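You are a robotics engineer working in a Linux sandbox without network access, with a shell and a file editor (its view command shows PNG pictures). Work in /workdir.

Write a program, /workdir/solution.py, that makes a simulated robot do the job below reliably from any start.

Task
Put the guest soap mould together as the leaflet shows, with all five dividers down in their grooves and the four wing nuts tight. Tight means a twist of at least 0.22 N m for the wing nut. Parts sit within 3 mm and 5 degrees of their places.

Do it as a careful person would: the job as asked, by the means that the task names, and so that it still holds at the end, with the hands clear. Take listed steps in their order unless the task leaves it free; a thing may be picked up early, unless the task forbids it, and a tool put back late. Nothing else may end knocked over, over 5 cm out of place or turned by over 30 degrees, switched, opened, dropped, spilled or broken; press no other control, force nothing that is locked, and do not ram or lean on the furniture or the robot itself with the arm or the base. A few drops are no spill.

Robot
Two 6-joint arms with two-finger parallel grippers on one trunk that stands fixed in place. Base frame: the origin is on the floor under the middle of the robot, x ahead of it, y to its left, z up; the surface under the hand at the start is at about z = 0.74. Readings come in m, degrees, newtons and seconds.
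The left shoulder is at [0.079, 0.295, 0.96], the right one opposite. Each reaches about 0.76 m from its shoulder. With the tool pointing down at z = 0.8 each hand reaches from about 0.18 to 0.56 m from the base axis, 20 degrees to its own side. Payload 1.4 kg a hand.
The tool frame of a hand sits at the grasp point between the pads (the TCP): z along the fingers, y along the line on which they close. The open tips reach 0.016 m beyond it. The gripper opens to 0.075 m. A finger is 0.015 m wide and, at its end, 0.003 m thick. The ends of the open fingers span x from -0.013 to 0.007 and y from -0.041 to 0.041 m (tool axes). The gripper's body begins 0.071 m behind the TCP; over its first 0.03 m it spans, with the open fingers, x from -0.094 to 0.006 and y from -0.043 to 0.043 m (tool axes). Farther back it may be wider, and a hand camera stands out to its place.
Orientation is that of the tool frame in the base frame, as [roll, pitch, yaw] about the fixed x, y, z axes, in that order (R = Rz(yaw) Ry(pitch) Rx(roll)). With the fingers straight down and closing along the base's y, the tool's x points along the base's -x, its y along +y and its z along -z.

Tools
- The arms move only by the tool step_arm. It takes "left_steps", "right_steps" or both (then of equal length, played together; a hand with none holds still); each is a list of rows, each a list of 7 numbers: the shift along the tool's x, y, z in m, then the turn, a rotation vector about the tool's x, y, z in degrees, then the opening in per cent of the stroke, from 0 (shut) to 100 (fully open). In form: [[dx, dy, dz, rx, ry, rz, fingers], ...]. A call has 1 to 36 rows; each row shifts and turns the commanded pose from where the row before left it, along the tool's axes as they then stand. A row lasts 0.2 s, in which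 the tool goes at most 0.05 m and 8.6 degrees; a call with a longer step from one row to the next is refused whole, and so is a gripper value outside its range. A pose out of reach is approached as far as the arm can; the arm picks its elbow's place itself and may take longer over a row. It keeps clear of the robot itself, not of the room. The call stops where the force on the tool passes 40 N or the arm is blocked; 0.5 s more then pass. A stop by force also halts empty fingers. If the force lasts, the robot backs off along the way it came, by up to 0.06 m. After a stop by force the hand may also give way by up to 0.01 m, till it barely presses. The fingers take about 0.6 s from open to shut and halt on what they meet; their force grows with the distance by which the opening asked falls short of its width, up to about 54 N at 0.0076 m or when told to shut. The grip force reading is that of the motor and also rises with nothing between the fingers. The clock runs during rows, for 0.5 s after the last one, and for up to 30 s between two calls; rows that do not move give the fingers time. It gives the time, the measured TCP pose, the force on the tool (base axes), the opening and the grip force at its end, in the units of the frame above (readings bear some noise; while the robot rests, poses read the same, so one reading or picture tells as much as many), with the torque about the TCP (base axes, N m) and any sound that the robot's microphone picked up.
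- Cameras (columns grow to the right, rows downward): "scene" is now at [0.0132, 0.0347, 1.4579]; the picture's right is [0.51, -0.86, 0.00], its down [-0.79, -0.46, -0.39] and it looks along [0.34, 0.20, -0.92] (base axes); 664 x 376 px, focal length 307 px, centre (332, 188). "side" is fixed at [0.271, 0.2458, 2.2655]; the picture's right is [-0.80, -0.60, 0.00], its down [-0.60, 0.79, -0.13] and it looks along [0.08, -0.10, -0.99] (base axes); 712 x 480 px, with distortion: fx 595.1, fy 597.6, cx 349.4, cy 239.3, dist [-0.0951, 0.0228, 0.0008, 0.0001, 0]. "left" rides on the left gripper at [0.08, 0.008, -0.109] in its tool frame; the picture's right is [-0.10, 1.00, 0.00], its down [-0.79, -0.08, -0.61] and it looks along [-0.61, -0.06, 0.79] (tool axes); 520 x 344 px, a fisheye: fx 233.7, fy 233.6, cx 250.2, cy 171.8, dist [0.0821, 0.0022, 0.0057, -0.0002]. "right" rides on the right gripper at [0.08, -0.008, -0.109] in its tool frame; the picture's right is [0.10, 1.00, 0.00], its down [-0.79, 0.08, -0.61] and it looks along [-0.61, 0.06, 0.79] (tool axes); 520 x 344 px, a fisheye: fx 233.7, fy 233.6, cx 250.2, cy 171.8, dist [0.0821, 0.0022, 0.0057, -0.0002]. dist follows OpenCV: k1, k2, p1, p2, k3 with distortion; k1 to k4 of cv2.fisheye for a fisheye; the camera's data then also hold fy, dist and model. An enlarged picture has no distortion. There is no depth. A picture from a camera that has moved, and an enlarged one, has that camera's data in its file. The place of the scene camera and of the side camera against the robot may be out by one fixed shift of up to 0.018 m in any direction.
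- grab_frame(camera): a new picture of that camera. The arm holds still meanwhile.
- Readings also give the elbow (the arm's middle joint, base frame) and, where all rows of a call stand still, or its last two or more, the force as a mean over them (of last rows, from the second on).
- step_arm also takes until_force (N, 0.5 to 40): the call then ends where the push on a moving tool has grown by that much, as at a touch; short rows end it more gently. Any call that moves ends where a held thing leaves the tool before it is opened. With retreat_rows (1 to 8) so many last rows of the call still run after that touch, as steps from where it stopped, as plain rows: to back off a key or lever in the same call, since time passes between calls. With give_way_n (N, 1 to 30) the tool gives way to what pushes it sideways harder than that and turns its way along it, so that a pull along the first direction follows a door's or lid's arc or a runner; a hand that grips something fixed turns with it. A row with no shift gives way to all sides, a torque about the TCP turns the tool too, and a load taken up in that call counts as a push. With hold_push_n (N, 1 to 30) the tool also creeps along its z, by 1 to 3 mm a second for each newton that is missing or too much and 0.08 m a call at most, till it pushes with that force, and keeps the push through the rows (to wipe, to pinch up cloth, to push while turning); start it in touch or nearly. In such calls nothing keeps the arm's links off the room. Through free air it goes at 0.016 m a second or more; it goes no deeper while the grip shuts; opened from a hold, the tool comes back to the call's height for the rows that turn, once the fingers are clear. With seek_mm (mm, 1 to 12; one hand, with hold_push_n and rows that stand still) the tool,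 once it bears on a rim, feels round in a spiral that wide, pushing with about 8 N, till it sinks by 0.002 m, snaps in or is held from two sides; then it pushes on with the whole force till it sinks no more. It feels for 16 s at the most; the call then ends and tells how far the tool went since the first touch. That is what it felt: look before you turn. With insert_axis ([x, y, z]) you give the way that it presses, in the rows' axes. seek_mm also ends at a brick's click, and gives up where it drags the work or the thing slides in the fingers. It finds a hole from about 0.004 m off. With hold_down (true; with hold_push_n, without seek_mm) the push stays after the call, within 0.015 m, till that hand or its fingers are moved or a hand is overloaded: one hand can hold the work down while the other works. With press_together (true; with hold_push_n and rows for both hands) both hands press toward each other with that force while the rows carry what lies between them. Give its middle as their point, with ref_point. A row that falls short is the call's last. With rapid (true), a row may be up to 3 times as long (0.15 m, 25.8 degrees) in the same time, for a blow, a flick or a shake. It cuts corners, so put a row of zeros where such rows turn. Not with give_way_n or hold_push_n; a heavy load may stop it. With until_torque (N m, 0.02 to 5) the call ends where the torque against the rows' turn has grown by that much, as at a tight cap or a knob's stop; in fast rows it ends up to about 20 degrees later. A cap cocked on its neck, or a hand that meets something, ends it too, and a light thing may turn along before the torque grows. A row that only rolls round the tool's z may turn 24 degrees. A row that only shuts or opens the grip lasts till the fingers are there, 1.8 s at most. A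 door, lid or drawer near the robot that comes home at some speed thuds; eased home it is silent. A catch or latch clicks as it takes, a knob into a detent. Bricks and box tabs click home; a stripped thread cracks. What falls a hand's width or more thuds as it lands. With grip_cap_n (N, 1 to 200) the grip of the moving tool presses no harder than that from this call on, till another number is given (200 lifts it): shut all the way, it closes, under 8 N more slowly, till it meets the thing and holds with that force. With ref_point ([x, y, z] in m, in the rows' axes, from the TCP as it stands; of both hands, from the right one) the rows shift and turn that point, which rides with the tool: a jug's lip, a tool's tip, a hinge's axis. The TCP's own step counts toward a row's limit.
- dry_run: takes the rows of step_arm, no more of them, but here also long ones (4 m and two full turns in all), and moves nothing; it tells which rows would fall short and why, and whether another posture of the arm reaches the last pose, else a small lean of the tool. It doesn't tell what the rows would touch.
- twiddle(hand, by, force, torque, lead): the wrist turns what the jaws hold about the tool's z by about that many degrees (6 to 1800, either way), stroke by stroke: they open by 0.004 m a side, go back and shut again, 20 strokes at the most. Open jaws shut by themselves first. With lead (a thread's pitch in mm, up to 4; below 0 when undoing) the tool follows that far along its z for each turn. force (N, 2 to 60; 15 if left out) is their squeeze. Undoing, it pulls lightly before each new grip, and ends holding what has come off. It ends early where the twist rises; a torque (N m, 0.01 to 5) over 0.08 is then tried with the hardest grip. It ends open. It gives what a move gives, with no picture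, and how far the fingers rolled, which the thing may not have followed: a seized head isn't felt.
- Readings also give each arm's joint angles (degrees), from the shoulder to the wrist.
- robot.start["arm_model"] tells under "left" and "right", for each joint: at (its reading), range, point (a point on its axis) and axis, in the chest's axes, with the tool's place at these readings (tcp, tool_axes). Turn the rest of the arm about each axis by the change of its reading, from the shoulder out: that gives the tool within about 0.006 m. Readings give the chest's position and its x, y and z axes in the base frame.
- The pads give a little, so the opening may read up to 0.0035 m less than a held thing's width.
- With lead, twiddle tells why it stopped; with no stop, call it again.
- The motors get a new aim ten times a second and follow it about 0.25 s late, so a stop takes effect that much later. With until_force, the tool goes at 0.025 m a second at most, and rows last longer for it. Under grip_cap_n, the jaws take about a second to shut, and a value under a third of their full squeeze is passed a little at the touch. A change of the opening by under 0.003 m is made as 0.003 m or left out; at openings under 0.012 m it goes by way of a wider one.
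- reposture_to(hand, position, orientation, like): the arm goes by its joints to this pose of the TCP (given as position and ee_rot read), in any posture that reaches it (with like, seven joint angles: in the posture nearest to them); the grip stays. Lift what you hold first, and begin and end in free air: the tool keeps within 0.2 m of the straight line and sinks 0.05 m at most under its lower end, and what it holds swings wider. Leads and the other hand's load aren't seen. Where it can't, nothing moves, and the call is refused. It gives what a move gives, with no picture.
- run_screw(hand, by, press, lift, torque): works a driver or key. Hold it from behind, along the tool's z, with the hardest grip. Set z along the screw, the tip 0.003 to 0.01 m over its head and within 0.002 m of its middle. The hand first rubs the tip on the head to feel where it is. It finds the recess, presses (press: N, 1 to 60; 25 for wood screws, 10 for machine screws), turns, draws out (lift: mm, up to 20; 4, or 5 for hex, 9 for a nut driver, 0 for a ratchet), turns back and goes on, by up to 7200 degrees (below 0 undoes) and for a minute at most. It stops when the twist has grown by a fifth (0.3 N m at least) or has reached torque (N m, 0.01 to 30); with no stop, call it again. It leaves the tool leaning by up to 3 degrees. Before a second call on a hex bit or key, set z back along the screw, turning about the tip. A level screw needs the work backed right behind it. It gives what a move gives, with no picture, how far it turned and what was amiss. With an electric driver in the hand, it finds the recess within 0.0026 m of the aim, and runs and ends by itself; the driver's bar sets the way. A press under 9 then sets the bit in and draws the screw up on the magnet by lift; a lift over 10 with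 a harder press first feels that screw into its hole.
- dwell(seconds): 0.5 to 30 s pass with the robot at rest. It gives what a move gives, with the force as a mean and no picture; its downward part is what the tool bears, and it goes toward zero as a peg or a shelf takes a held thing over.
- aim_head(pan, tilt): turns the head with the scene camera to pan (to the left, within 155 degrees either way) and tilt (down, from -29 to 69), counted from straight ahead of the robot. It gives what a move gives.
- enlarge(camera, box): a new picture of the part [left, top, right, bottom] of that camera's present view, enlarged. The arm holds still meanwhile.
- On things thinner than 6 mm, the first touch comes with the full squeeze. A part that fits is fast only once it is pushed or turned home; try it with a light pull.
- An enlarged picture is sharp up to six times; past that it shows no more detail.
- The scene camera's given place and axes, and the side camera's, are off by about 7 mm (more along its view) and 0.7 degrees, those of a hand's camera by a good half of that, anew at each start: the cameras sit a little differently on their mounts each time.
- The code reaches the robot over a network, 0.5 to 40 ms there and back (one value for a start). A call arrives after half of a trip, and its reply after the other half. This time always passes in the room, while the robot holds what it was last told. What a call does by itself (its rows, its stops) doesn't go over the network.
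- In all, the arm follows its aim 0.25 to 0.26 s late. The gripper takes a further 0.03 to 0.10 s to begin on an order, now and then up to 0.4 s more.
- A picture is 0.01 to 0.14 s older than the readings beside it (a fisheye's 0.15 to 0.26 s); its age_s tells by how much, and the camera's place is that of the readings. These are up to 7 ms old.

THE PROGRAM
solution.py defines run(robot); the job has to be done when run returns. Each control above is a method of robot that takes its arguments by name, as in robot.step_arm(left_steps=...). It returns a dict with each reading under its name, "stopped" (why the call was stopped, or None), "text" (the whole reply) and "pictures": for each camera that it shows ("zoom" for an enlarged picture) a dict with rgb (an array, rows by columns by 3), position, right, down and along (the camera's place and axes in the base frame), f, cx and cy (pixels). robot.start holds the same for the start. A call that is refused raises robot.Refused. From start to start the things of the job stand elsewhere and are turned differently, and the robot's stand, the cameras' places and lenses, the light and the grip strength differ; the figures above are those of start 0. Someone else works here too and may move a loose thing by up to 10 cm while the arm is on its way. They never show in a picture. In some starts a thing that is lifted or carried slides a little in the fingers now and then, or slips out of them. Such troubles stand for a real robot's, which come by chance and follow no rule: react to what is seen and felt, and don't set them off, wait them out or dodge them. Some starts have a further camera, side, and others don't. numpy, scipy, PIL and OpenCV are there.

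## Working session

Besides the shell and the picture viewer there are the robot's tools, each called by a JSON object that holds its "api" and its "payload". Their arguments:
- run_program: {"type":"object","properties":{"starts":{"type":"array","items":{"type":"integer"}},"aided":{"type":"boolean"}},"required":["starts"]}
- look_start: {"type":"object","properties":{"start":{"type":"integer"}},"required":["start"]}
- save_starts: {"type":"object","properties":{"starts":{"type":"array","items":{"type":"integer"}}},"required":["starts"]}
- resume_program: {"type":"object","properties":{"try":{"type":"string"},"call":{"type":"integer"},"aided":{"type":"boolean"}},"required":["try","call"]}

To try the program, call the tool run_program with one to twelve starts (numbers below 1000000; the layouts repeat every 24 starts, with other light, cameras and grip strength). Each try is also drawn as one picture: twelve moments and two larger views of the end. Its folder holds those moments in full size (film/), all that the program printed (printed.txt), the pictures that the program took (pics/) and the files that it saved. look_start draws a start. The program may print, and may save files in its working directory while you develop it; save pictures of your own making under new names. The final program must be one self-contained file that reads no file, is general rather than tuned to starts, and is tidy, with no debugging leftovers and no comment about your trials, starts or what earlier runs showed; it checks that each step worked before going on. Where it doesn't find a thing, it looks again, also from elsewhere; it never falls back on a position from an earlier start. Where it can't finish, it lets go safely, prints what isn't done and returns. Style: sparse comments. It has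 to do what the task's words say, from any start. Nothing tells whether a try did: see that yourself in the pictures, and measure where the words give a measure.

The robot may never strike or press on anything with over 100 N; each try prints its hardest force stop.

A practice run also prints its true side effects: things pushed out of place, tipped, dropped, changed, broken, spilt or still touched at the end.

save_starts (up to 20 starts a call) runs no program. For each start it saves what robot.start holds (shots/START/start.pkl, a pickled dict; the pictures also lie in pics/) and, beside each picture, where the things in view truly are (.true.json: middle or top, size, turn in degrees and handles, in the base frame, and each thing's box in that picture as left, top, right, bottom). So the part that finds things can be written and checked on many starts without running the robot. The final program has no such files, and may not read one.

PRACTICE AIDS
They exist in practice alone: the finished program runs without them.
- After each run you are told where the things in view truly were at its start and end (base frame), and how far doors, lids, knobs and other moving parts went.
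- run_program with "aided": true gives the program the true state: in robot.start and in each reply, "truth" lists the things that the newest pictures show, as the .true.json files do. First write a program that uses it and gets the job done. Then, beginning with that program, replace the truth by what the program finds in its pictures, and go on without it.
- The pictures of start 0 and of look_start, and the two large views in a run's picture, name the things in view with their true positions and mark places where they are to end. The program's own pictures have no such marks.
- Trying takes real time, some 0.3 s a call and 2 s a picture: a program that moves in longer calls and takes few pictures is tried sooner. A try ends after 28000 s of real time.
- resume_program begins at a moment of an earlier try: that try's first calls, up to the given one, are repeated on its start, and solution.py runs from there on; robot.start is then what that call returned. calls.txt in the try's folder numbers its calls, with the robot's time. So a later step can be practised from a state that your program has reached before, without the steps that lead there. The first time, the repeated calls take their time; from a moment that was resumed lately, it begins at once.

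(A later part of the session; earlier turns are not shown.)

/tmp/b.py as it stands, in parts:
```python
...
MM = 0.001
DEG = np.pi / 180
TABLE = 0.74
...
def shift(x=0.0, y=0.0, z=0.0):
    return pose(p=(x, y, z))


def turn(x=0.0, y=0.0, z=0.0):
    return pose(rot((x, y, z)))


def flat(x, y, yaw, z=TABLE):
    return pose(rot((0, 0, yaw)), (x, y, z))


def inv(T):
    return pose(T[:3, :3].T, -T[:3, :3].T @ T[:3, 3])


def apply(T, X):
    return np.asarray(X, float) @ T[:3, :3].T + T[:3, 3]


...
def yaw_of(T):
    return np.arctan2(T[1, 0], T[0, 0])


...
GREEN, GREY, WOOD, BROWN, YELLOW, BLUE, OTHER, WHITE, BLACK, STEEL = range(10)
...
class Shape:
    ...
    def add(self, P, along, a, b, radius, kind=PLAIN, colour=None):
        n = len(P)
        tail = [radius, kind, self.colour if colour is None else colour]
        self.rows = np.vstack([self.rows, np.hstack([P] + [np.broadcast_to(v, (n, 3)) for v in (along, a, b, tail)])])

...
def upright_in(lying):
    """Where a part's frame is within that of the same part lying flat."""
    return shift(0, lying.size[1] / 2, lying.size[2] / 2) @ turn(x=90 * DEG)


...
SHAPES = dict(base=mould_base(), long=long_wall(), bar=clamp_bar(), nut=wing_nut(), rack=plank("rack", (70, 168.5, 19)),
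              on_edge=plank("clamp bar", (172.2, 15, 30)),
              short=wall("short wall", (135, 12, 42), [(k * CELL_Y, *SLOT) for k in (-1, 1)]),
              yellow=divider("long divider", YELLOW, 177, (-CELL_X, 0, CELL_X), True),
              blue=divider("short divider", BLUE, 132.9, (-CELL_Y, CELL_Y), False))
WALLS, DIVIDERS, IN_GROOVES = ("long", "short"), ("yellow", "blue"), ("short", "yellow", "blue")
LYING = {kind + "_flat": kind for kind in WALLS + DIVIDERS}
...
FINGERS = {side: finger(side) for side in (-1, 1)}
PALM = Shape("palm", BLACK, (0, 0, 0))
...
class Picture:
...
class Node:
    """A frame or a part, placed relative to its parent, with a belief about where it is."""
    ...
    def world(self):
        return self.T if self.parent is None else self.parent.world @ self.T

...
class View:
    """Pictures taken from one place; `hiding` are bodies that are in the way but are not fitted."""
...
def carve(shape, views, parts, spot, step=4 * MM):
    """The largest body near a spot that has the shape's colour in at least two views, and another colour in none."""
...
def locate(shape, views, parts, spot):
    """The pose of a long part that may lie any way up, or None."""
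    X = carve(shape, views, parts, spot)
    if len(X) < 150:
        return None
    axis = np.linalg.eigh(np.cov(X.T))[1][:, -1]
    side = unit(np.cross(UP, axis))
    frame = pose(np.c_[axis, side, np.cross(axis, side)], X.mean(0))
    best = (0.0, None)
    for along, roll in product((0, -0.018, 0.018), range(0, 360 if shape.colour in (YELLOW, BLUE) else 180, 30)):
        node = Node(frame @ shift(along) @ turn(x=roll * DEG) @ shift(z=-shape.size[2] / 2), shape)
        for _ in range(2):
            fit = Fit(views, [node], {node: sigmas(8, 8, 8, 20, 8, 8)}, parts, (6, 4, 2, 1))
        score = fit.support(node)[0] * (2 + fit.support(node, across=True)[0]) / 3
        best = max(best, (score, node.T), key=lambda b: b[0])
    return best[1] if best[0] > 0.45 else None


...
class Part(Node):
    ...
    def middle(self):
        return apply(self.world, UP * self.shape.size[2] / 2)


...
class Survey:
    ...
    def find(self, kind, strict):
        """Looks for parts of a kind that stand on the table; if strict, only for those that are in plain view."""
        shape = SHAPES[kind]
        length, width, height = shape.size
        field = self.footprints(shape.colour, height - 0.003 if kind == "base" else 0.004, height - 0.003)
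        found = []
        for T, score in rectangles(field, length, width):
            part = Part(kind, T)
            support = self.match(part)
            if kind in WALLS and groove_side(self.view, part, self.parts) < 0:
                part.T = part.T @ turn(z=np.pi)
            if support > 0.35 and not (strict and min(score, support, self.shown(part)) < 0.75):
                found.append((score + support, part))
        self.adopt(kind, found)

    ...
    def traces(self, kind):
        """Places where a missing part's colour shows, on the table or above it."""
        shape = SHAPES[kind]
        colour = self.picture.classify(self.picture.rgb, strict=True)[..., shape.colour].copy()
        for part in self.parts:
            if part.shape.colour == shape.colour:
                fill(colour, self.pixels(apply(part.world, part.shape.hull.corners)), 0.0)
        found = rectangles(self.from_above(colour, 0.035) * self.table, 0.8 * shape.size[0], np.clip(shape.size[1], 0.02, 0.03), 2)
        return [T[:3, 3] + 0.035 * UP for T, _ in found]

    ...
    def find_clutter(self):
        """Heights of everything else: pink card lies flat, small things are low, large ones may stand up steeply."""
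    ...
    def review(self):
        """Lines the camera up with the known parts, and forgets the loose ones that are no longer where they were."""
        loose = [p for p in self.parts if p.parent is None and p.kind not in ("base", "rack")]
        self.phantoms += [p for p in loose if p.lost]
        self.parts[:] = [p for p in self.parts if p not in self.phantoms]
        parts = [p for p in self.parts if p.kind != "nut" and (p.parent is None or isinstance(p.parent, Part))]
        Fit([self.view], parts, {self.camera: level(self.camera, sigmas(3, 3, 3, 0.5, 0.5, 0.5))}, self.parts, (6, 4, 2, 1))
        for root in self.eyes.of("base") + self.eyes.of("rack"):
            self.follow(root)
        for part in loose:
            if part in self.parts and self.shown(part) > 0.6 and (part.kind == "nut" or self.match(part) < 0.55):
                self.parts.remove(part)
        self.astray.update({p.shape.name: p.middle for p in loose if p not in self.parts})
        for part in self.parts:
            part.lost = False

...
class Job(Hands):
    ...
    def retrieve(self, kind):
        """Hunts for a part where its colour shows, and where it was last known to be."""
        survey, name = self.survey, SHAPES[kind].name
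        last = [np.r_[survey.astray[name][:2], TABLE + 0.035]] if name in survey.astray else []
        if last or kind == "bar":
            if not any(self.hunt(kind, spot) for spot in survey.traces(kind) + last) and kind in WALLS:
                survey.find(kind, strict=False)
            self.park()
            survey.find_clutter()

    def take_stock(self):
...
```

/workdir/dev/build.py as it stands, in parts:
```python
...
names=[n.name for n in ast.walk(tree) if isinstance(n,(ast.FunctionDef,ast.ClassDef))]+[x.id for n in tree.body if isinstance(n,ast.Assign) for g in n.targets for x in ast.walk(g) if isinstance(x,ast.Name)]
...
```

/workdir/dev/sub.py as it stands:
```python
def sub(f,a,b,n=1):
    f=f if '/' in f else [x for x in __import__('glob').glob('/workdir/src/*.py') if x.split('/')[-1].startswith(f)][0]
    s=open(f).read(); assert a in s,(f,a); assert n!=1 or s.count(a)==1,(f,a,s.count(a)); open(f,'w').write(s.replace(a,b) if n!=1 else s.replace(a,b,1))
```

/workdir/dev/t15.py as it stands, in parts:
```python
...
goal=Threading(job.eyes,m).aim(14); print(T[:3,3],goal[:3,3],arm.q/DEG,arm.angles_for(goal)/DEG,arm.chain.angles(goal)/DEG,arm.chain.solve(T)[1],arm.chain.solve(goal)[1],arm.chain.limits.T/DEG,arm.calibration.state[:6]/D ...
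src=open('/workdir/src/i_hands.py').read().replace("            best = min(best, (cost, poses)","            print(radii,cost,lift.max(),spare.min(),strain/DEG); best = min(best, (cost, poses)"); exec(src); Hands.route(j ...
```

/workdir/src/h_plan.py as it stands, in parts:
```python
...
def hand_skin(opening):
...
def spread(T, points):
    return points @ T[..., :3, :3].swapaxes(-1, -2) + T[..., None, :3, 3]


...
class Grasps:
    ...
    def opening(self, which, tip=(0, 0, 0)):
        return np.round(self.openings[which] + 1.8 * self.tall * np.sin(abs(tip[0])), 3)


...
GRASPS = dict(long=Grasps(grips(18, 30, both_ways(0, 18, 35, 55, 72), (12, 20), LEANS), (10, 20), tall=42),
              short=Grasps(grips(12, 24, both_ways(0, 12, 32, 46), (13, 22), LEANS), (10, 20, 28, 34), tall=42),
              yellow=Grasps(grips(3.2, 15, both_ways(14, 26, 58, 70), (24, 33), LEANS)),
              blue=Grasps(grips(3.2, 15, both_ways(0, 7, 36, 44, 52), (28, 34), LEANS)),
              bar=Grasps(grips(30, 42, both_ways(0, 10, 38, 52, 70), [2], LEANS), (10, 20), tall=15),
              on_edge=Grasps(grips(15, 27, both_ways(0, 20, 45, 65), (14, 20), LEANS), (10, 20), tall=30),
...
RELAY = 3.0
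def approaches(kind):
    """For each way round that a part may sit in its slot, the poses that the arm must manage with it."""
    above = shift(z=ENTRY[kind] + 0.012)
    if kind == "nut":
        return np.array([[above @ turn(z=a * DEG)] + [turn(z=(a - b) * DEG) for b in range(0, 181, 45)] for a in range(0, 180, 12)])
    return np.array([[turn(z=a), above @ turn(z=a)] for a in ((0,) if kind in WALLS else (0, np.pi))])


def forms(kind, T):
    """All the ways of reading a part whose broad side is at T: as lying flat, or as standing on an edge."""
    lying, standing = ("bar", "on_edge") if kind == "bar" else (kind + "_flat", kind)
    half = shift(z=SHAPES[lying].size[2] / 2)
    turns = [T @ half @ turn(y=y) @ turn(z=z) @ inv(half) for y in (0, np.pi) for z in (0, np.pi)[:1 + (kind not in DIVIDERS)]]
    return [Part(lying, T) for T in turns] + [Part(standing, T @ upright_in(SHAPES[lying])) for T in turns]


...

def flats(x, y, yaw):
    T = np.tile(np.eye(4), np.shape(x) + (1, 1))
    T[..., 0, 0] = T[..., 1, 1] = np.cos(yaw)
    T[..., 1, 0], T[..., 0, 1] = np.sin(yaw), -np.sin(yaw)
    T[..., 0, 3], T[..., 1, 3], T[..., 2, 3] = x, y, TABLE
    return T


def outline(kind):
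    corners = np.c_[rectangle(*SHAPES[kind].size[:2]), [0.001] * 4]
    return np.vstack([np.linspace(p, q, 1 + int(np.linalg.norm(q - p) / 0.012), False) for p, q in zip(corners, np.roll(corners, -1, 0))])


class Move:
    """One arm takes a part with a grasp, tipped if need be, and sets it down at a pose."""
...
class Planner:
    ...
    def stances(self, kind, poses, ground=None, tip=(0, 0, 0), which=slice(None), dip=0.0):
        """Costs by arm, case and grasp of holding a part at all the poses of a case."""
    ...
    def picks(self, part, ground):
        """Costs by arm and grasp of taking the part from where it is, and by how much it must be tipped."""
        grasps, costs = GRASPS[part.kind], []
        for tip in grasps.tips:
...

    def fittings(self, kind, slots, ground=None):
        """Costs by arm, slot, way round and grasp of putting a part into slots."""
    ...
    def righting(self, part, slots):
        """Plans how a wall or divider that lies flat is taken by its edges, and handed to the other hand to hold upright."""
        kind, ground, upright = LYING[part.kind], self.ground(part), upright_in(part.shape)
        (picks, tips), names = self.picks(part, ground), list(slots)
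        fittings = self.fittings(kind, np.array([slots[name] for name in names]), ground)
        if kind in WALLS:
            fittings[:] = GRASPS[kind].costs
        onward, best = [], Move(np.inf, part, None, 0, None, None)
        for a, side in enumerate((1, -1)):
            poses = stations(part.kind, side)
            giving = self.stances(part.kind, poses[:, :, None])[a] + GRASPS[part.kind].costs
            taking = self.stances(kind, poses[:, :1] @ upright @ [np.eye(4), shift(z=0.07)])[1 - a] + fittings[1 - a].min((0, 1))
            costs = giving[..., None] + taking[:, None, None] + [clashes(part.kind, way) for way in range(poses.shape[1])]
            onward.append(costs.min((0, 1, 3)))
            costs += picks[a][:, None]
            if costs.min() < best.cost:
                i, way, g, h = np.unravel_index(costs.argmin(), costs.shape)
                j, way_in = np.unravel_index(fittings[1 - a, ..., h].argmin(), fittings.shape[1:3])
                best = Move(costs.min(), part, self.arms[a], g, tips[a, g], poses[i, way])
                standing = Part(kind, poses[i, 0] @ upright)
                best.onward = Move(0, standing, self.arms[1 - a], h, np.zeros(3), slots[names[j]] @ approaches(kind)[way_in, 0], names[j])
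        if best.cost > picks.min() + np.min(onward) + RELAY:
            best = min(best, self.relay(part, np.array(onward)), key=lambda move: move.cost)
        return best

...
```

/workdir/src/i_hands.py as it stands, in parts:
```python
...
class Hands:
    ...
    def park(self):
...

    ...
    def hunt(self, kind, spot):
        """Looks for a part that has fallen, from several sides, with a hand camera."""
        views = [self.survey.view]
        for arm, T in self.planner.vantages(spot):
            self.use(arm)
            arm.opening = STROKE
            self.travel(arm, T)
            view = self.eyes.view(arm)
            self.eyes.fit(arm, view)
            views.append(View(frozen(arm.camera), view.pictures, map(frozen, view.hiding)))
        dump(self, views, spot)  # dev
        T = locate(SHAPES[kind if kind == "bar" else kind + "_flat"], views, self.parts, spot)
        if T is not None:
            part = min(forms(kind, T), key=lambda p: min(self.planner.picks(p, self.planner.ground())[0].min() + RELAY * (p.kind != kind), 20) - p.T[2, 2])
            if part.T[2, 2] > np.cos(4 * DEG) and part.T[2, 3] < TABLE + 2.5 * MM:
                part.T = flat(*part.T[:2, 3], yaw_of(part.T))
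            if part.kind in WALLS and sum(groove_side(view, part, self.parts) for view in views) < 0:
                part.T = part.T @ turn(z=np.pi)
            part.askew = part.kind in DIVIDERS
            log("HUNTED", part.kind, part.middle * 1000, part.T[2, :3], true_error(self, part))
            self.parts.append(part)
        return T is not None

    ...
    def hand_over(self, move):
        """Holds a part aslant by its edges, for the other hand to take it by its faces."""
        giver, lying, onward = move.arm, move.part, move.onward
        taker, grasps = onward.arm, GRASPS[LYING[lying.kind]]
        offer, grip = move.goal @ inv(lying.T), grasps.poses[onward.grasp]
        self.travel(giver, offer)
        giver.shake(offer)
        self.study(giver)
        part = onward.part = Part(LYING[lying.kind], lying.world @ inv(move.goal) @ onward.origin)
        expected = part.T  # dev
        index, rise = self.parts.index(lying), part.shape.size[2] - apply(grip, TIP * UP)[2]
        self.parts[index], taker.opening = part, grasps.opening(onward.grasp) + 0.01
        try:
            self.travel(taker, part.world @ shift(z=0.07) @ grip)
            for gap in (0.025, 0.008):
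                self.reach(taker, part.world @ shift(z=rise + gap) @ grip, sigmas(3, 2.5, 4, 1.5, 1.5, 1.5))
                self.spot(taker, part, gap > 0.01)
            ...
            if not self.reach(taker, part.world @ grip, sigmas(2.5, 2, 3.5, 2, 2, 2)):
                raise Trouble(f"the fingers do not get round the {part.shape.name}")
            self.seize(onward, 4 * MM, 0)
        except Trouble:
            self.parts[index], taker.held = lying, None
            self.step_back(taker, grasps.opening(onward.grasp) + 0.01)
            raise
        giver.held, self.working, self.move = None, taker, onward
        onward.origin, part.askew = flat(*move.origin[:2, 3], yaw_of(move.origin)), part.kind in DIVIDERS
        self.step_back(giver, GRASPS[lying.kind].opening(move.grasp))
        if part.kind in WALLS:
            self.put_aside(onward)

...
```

View /workdir/pics/m.jpg

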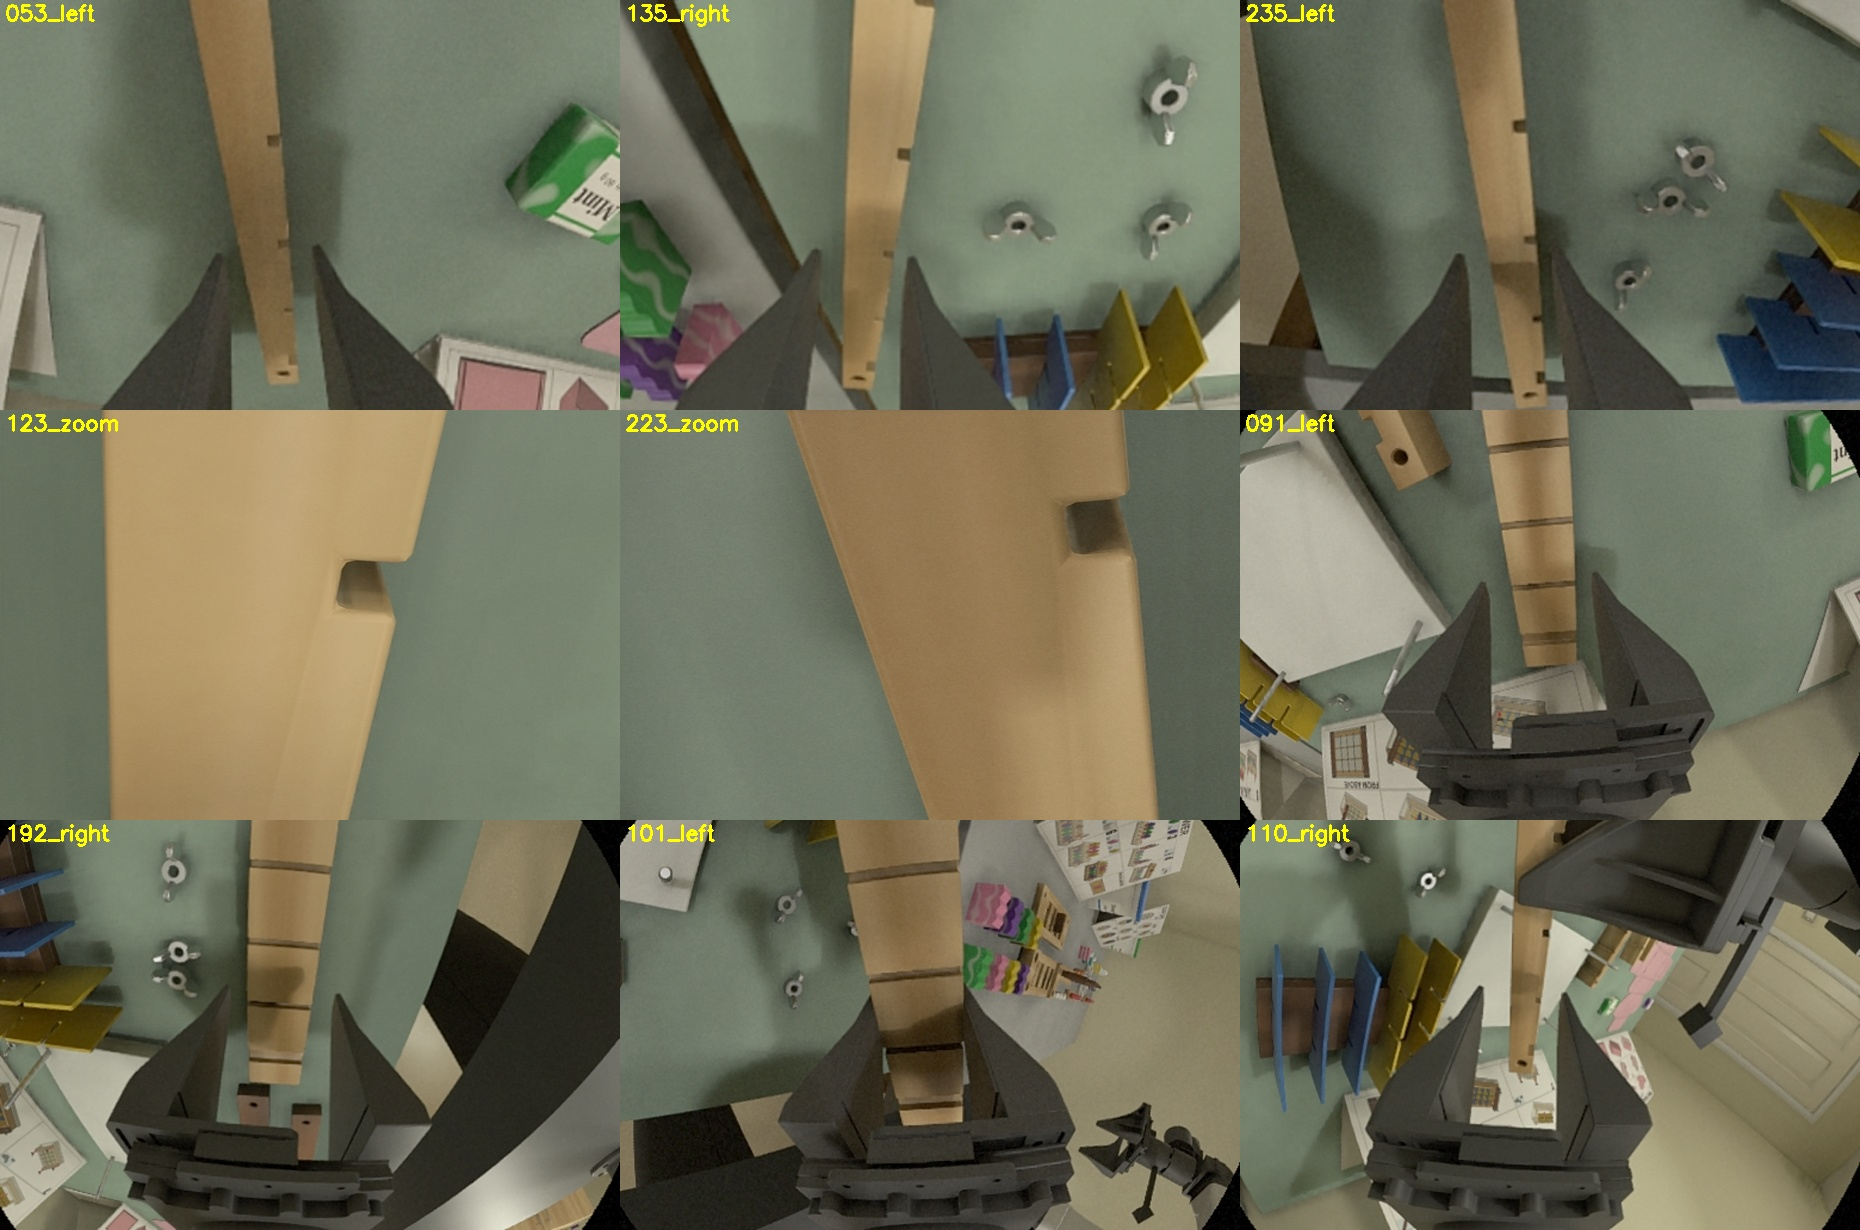

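```bash
cd /workdir && cat > /tmp/e3.py <<'E'
exec(open('/workdir/dev/sub.py').read())
import re
s=open('/workdir/src/h_plan.py').read()
a=s.index('def forms(kind, T):'); b=s.index('def flats(x, y, yaw):')
s=s[:a]+'''def upside_down(kind, T):
    return T @ shift(z=SHAPES[kind].size[2]) @ turn(y=np.pi)


def forms(kind, T):
    """The ways of reading a part that has fallen into this pose, by the face that is taken to be on top."""
    if kind == "bar":
        return [Part(kind, T @ flip) for kind, T in (("bar", T), ("on_edge", T @ upright_in(SHAPES["bar"]))) for flip in (np.eye(4), upside_down(kind, np.eye(4)))]
    lying = [Part(kind + "_flat", T @ turn(z=a) @ inv(upright_in(SHAPES[kind + "_flat"]))) for a in (0, np.pi)]
    return lying + [Part(kind, T)] + [Part(kind, upside_down(kind, T))] * (kind in WALLS)


def stations(side):
    """Poses in which the hand on this side can offer a flat part with its top edge toward the other hand."""
    places = product((0.34, 0.40, 0.46), (-0.08, 0, 0.08), (-30, -15, 0, 15, 30), (38, 48, 58))
    return np.array([flat(x, y, (yaw + 90 - 90 * side) * DEG, TABLE + 0.15) @ turn(x=-roll * DEG) for x, y, yaw, roll in places])


@lru_cache(None)
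def clashes(kind):
    """For each grasp on a flat part and each on the same part upright, a cost for how near the two hands come."""
    edges, faces = GRASPS[kind], GRASPS[LYING[kind]]
    skin, other = cKDTree(hand_skin(faces.opening(0) + 0.01)), hand_skin(edges.opening(0))[::3]
    between = np.linalg.inv(upright_in(SHAPES[kind]) @ faces.poses) @ edges.poses[:, None]
    gap = np.array([skin.query(spread(T, other), distance_upper_bound=0.03)[0].min(-1) for T in between])
    return np.where(gap < 0.018, np.inf, 100 * np.maximum(0.03 - gap, 0))


'''+s[b:]
a=s.index('        for a, side in enumerate((1, -1)):'); b=s.index('        if best.cost > picks.min() + np.min(onward)')
s=s[:a]+'''        for a, poses in enumerate(map(stations, (1, -1))):
            giving = self.stances(part.kind, poses[:, None])[a] + GRASPS[part.kind].costs
            taking = self.stances(kind, poses[:, None] @ upright @ [np.eye(4), shift(z=0.07)])[1 - a] + fittings[1 - a].min((0, 1))
            costs = giving[:, :, None] + taking[:, None] + clashes(part.kind)
            onward.append(costs.min((0, 2)))
            costs += picks[a][:, None]
            if costs.min() < best.cost:
                i, g, h = np.unravel_index(costs.argmin(), costs.shape)
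                j, way = np.unravel_index(fittings[1 - a, ..., h].argmin(), fittings.shape[1:3])
                best = Move(costs.min(), part, self.arms[a], g, tips[a, g], poses[i])
                best.onward = Move(0, part, self.arms[1 - a], h, np.zeros(3), slots[names[j]] @ approaches(kind)[way, 0], names[j])
'''+s[b:]
s=s.replace("kind, ground, upright = LYING[part.kind]","kind, ground, upright = LYING[part.kind]")
s=s.replace('''        return [Part(kind, T @ flip) for kind, T in (("bar", T), ("on_edge", T @ upright_in(SHAPES["bar"]))) for flip in (np.eye(4), upside_down(kind, np.eye(4)))]
''','''        sides = dict(bar=T, on_edge=T @ upright_in(SHAPES["bar"]))
        return [Part(form, pose_) for form, T in sides.items() for pose_ in (T, upside_down(form, T))]
''')
open('/workdir/src/h_plan.py','w').write(s)
sub('i_h', "lying.world @ inv(move.goal) @ onward.origin)", "lying.world @ upright_in(lying.shape))")
sub('i_h', "        onward.origin, part.askew = flat(*move.origin[:2, 3], yaw_of(move.origin)), part.kind in DIVIDERS\n", "        onward.origin, part.askew = flat(*move.origin[:2, 3], yaw_of(move.origin)), part.kind in DIVIDERS\n")
s=open('/workdir/src/i_hands.py').read()
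a=s.index('        T = locate(SHAPES[kind if'); b=s.index('            log("HUNTED"')
s=s[:a]+'''        T = locate(SHAPES[kind], views, self.parts, spot)
        if T is not None:
            if kind in WALLS and T[:3, 0] @ self.survey.astray[SHAPES[kind].name].world[:3, 0] < 0:
                T = upside_down(kind, T)
            ground = self.planner.ground()
            part = min(forms(kind, T), key=lambda p: min(self.planner.picks(p, ground)[0].min() + RELAY * (p.kind != kind), 20) - p.T[2, 2])
            if part.T[2, 2] > np.cos(8 * DEG) and apply(part.T, outline(part.kind))[:, 2].max() < TABLE + 6 * MM:
                part.T = flat(*part.T[:2, 3], yaw_of(part.T))
            part.askew = part.kind in DIVIDERS
'''+s[b:]
open('/workdir/src/i_hands.py','w').write(s)
sub('g_', "{p.shape.name: p.middle for p in loose if p not in self.parts}", "{p.shape.name: p for p in loose if p not in self.parts}")
sub('g_', '''        shape = SHAPES[kind]
        colour = self.picture''','''        shape = SHAPES[kind]
        colour = self.picture''')
sub('g_', "0.8 * shape.size[0], np.clip(shape.size[1], 0.02, 0.03), 2)", "0.8 * shape.size[0], 0.03, 3)")
sub('j_', '''        survey, name = self.survey, SHAPES[kind].name
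        last = [np.r_[survey.astray[name][:2], TABLE + 0.035]] if name in survey.astray else []
        if last or kind == "bar":
            if not any(self.hunt(kind, spot) for spot in survey.traces(kind) + last) and kind in WALLS:
                survey.find(kind, strict=False)
            self.park()
            survey.find_clutter()
''','''        survey = self.survey
        spots, lost = survey.traces(kind), survey.astray.get(SHAPES[kind].name)
        if lost:
            last = np.r_[lost.middle[:2], TABLE + 0.035]
            spots = sorted(spots + [last], key=lambda spot: np.linalg.norm(spot - last) or 0.14)
        if lost or kind == "bar":
            if not any(self.hunt(kind, spot) for spot in spots) and kind in WALLS:
                survey.find(kind, strict=False)
            self.park()
            survey.find_clutter()
''')
sub('c_', '''    X = carve(shape, views, parts, spot)
''','''    X = carve(shape, views, parts, spot)
    if len(X) and np.linalg.norm((X.mean(0) - spot)[:2]) > 0.03:
        X = carve(shape, views, parts, X.mean(0))
''')
sub('c_', "range(0, 360 if shape.colour in (YELLOW, BLUE) else 180, 30)", "range(0, 180 if shape.colour == BROWN else 360, 30)")
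E
python3 /tmp/e3.py && python3 dev/build.py /tmp/b.py; grep -l "hunt" dev/t1*.py; cat > dev/t21.py <<'E'
exec(open('/workdir/dev/lib.py').read())
import gzip
L=[]
def log(*a): L.append(a)
def load(f):
    d=pickle.load(gzip.open(f,'rb')); views=[]
    for Tc,pd,hid in d['views']:
        p=Picture.__new__(Picture); p.__dict__.update(pd); p.rgb=p.rgb.astype(np.float32)
        shapes=[FINGERS[-1],FINGERS[1],PALM]*2
        views.append(View(Node(Tc),[p],[Node(T,s) for T,s in zip(hid,shapes)]))
    return d,views,[Part(k,T) for k,T in d['parts']]
if __name__=='__main__':
  for a in sys.argv[1:]:
    kind,f=a.split(':'); d,views,parts=load(f); L.clear(); t=time.time()
    T=locate(SHAPES[kind],views,parts,d['spot']); print(f,'%.0fs'%(time.time()-t),None if T is None else (T[:3,3],T[2,:3]))
    R=[(float(l[3].split('/')[0])*(2+float(l[4].split('/')[0]))/3,l[1:]) for l in L if l[0].strip()=='try']
    seen=set()
    for r in sorted(R,key=lambda r:-r[0]):
        k=tuple(np.round(r[1][-1]*1.2))
        if k not in seen: seen.add(k); print('   %.2f'%r[0],*r[1])
E
ls runs/043_start{96,104}/hunt*; (python3 dev/t21.py long:runs/043_start96/hunt71.pkl long:runs/043_start96/hunt142.pkl > /tmp/o1 &) ; python3 dev/t21.py short:runs/043_start104/hunt90.pkl short:runs/043_start104/hunt163.pkl; sleep 10; cat /tmp/o1
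```

```text
never used: ['WHITE']
undefined: set() lines 2698 longest 155
runs/043_start104/hunt154.pkl
runs/043_start104/hunt163.pkl
runs/043_start104/hunt71.pkl
runs/043_start104/hunt80.pkl
runs/043_start104/hunt90.pkl
runs/043_start96/hunt142.pkl
runs/043_start96/hunt71.pkl
runs/043_start104/hunt90.pkl 25s (array([0.44, 0.4 , 0.75]), array([-0.01, -1.  ,  0.  ]))
   0.76 0 240 0.81/464 0.81/182 [442.46 396.92 746.47] [-0.01 -1.   -0.  ]
   0.65 0.018 120 0.72/518 0.70/319 [474.44 369.71 746.52] [-0.01  1.   -0.  ]
   0.37 0 0 0.48/285 0.31/82 [445.23 393.31 733.12] [ 0.05 -0.77  0.63]
   0.24 0.018 210 0.35/191 0.10/21 [437.48 374.23 781.37] [-0.01 -0.62 -0.78]
   0.24 0.018 30 0.34/209 0.11/36 [457.08 357.03 748.44] [-0.01  0.62  0.78]
   0.23 -0.018 0 0.33/187 0.09/21 [460.01 408.4  740.93] [-0.01 -0.18  0.98]
   0.22 0.018 180 0.32/203 0.05/19 [442.76 376.4  781.86] [-0.01  0.18 -0.98]
   0.21 0 180 0.29/210 0.22/113 [465.34 379.54 769.93] [ 0.1   0.52 -0.85]
runs/043_start104/hunt163.pkl 22s (array([0.53, 0.37, 0.75]), array([-0.  , -1.  , -0.02]))
   0.66 0.018 330 0.76/416 0.59/129 [534.2  369.03 746.7 ] [-0.   -1.   -0.02]
   0.59 0 120 0.69/485 0.55/241 [543.47 328.02 745.83] [-0.    1.    0.02]
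   0.26 -0.018 30 0.37/239 0.14/51 [546.79 334.16 749.03] [0.   0.55 0.84]
   0.26 -0.018 210 0.38/204 0.06/12 [545.41 358.1  783.24] [ 0.   -0.57 -0.82]
   0.24 0 180 0.34/190 0.11/23 [537.09 351.78 779.21] [-0.   -0.39 -0.92]
   0.22 0 0 0.31/190 0.11/35 [540.87 335.96 740.39] [-0.    0.39  0.92]
   0.17 -0.018 150 0.25/174 0.08/36 [545.37 334.67 768.24] [-0.03  0.81 -0.59]
```

```bash
cd /workdir && cat /tmp/o1 | cut -c1-220 | head -40; ls src dev runs | head -150; wc -l src/*
```

```text
runs/043_start96/hunt71.pkl 44s (array([0.49, 0.37, 0.75]), array([ 0.01, -1.  ,  0.  ]))
   0.67 0 270 0.77/696 0.61/204 [487.73 365.48 748.18] [ 0.01 -1.    0.  ]
   0.62 0 60 0.71/909 0.63/587 [473.87 325.87 748.33] [0. 1. 0.]
   0.36 0 330 0.48/467 0.28/127 [485.72 361.03 735.09] [ 0.01 -0.74  0.67]
   0.34 0 210 0.44/438 0.33/122 [485.86 360.16 763.52] [ 0.   -0.77 -0.64]
   0.27 0 30 0.36/474 0.21/221 [474.5  327.25 737.58] [0.   0.85 0.53]
   0.25 0 150 0.34/434 0.20/187 [475.8  330.77 761.58] [ 0.    0.77 -0.64]
   0.22 0 0 0.31/327 0.10/74 [484.14 359.11 735.97] [ 0.   -0.36  0.93]
   0.18 0 180 0.25/313 0.14/116 [477.25 345.83 775.03] [ 0.    0.36 -0.93]
runs/043_start96/hunt142.pkl 21s (array([ 0.3 , -0.09,  0.75]), array([-0.01, -1.  , -0.  ]))
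   0.63 0 270 0.73/675 0.60/169 [300.17 -92.36 749.62] [-0.01 -1.   -0.  ]
   0.59 0 90 0.69/871 0.55/489 [258.17 -92.59 749.44] [-0.01  1.    0.  ]
   0.45 0 210 0.59/546 0.31/86 [295.64 -92.38 765.22] [ 0.01 -0.85 -0.53]
   0.36 0 60 0.48/592 0.25/221 [259.   -92.3  745.22] [-0.    0.88  0.48]
   0.31 -0.018 330 0.44/394 0.14/45 [ 298.69 -119.05  743.36] [-0.01 -0.88  0.47]
   0.31 0.018 150 0.42/530 0.18/150 [262.73 -90.13 764.93] [ 0.    0.85 -0.53]
   0.21 0.018 180 0.30/326 0.11/64 [280.96 -84.22 783.96] [-0.    0.3  -0.95]
   0.20 0 0 0.29/288 0.10/52 [289.19 -92.62 742.33] [-0.   -0.19  0.98]
dev:
__pycache__
aid.py
an1.py
an2.py
an3.py
an4.py
att.py
build.py
built.py
clr.py
col.py
cp.py
dims.py
drop.py
exp_ins.py
exp_nut.py
exp_nut2.py
fake.py
flat.py
kin.py
lib.py
mm.py
mos.py
sl.py
st.py
st1.py
st2.py
st3.py
stub.py
sub.py
t1.py
t10.py
t11.py
t12.py
t13.py
t14.py
t15.py
t16.py
t17.py
t2.py
t20.py
t21.py
t3.py
t4.py
t5.py
t6.py
t7.py
t8.py
t9.py
top.py
tq.py
tr.sh

runs:
003_start5
004_start5
005_start5
006_start5
007_start5
008_start5
009_start0
010_start0
011_start0
012_start0
012_start1
012_start10
012_start11
012_start2
012_start3
012_start4
012_start5
012_start6
012_start7
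012_start8
012_start9
013_start0
014_start0
015_start0
016_start0
017_start0
018_start12
018_start13
018_start14
018_start15
018_start16
018_start17
018_start18
018_start19
018_start20
018_start21
018_start22
018_start23
019_start2
020_start2
021_start0
022_start0
023_start0
023_start1
023_start2
023_start3
024_start0
025_start0
026_start0
027_start0
027_start2
027_start4
027_start8
028_start1
028_start10
028_start19
028_start5
029_start0
029_start1
029_start19
029_start5
030_start19
031_start27
031_start30
031_start31
031_start33
032_start35
032_start36
032_start37
032_start38
032_start39
032_start40
032_start41
032_start42
033_start39
034_start39
035_start43
035_start44
035_start45
035_start46
035_start47
035_start51
035_start63
035_start65
036_start49
036_start54
036_start55
036_start57
036_start71
036_start75
036_start87
036_start89
037_start100
037_start101
037_start96
   103 src/a_base.py
   230 src/b_shapes.py
   401 src/c_vision.py
    57 src/d_chain.py
   227 src/e_arm.py
   117 src/f_world.py
   283 src/g_survey.py
   465 src/h_plan.py
   431 src/i_hands.py
   139 src/i_mate.py
   121 src/i_nut.py
   175 src/j_job.py
  2749 total
```

```bash
cd /workdir && cat src/j_job.py
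```

```text
# ---------------------------------------------------------------- the job

class Job(Hands):
    PATIENCE = 16

    def __init__(self, robot):
        super().__init__(robot)
        self.place, self.pulls_left = None, 0

    def loose(self, kind=None):
        return [p for p in self.parts if p.kind in SLOTS and p.slot is None and kind in (None, p.kind)]

    def free(self, kind):
        return [i for i in range(len(SLOTS[kind])) if i not in [p.slot for p in self.eyes.of(kind)]]

    def vacancies(self, kind):
        return {i: self.base.world @ SLOTS[kind][i] for i in self.free(kind)}

    def undone(self):
        counts = {kind: len(slots) - sum(p.done for p in self.eyes.of(kind)) for kind, slots in SLOTS.items()}
        return {kind: n for kind, n in counts.items() if n}

    def withdraw(self):
        arm = self.working
        if arm:
            if arm.held and arm.held.slot is not None:
                self.thread.release()
            if not arm.held:
                arm.jaws(min(max(arm.opening, arm.width + 0.014), STROKE))
            arm.glide(shift(z=0.03) @ arm.tool.T, 0.006)
            self.park()

    def retrieve(self, kind):
        """Hunts for a part where its colour shows, and where it was last known to be."""
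        survey = self.survey
        spots, lost = survey.traces(kind), survey.astray.get(SHAPES[kind].name)
        if lost:
            last = np.r_[lost.middle[:2], TABLE + 0.035]
            spots = sorted(spots + [last], key=lambda spot: np.linalg.norm(spot - last) or 0.14)
        if lost or kind == "bar":
            if not any(self.hunt(kind, spot) for spot in spots) and kind in WALLS:
                survey.find(kind, strict=False)
            self.park()
            survey.find_clutter()

    def take_stock(self):
        """Gets the arms out of the picture and looks over the table, from more sides while anything is missing."""
        self.withdraw()
        for pan, tilt in ((15, 58), (-15, 55), (42, 55), (10, 45)):
            self.survey.run(pan, tilt)
            log("STOCK", self.survey.missing(), [(p.kind, p.middle[:2].round(3).tolist()) for p in self.loose() if p.parent is None])
            for kind in self.survey.missing():
                if kind not in ("base", "nut") and self.eyes.of("base") and not any(arm.held for arm in self.arms):
                    self.retrieve(kind)
            if not self.survey.missing():
                return
        if not self.eyes.of("base"):
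            raise Stuck("the mould base is not to be found")

    def deliver(self, move):
        self.use(move.arm)
        move.tries += 1
        if move.tries > 2 and move.part.kind not in DIVIDERS:
            self.put_aside(move)
        if move.onward:
            self.hand_over(move)
        elif move.slot is None:
            self.set_down(move)
        elif move.part.kind == "nut":
            self.screw(move)
        else:
            self.insert(move)

    def carry_out(self, move):
        log("MOVE", say(move))
        self.move = move
        self.take(move)
        if move.arm.held:
            self.deliver(move)

    def fetch_base(self):
        """Takes one step toward having the base within easy reach of both arms; tells whether one was needed."""
        planner, base = self.planner, self.base
        if self.place is None:
            for arm in self.arms[::-1]:
                if arm not in self.calibrated:
                    self.use(arm)
            self.place, self.pulls_left = planner.choose_place(base, self.loose(), {kind: self.free(kind) for kind in SLOTS}), 12
            log("PLACE", untwist(inv(base.T) @ self.place) / U)
        if not self.pulls_left:
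            return False
        workable = np.isfinite(planner.convenience(base.T[None], {"nut": ([], self.free("nut") or [0])})[0])
        if workable and np.linalg.norm(apply(self.place, STUDS) - apply(base.T, STUDS), axis=1).mean() < 0.012:
            self.place = base.T
        move = planner.clearing(base, self.place, self.loose())
        drag = None if move else planner.next_drag(base, self.place, 0.006 if workable else -0.006)
        if move:
            self.carry_out(move)
        elif drag:
            self.pulls_left -= 1
            if not self.drag(*drag):
                self.pulls_left //= 3
        elif np.any(self.place != base.T):
            log("base", untwist(inv(self.place) @ base.T) / U)
            self.place = base.T
        else:
            self.pulls_left = 0
        return True

    def step(self):
        if self.move and self.move.arm.held:
            return self.deliver(self.move)
        self.move = None
        checkpoint(self)
        kind = next(iter(self.undone()))
        fallen = self.eyes.of("on_edge") + [p for p in self.loose() if p.propped]
        for part in fallen:
            move = self.planner.relay(part) if part.kind not in (kind, *DIVIDERS) else None
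            if move and np.isfinite(move.cost):
                return self.carry_out(move)
        for part in [p for p in self.parts if LYING.get(p.kind) in (kind, *WALLS)]:
            move = self.planner.righting(part, self.vacancies(LYING[part.kind]))
            if np.isfinite(move.cost):
                return self.carry_out(move)
        if self.fetch_base():
            return
        started = [p for p in self.eyes.of(kind) if p.slot is not None and not p.done]
        if started and not self.loose(kind):
            self.move = self.planner.retightening(started[0])
            self.screw(self.move)
        elif self.loose(kind):
            parts = [p for p in fallen if p.kind == kind] or self.loose(kind)
            self.carry_out(self.planner.next_move(parts, self.vacancies(kind)))
        else:
            raise Stuck(f"a {SHAPES[kind].name} is not to be had")

    def work(self):
        play({arm: [parked(arm)] * 3 for arm in self.arms})
        unsure, troubles = True, 0
        for _ in range(90):
            try:
                if unsure or any(part.lost for part in self.parts):
                    self.take_stock()
                unsure = False
                if not self.undone():
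                    break
                self.step()
            except Trouble as trouble:
                log("TROUBLE", trouble.args[0])
                unsure, troubles = True, troubles + 1
                if troubles > self.PATIENCE:
                    break
                if isinstance(trouble, Stuck):
                    self.place = None
                elif self.move:
                    self.planner.discourage(self.move)

    def finish(self):
        """Leaves the hands empty and clear, and says what is left to do."""
        with suppress(Trouble):
            if self.move and self.move.arm.held and self.move.part.slot is None:
                self.put_aside(self.move)
                self.deliver(self.move)
        with suppress(Trouble):
            self.withdraw()
        for kind, count in self.undone().items():
            print(f"Not done: {count} x {SHAPES[kind].name}")


def run(robot):
    job = Job(robot)
    job.work()
    job.finish()
```

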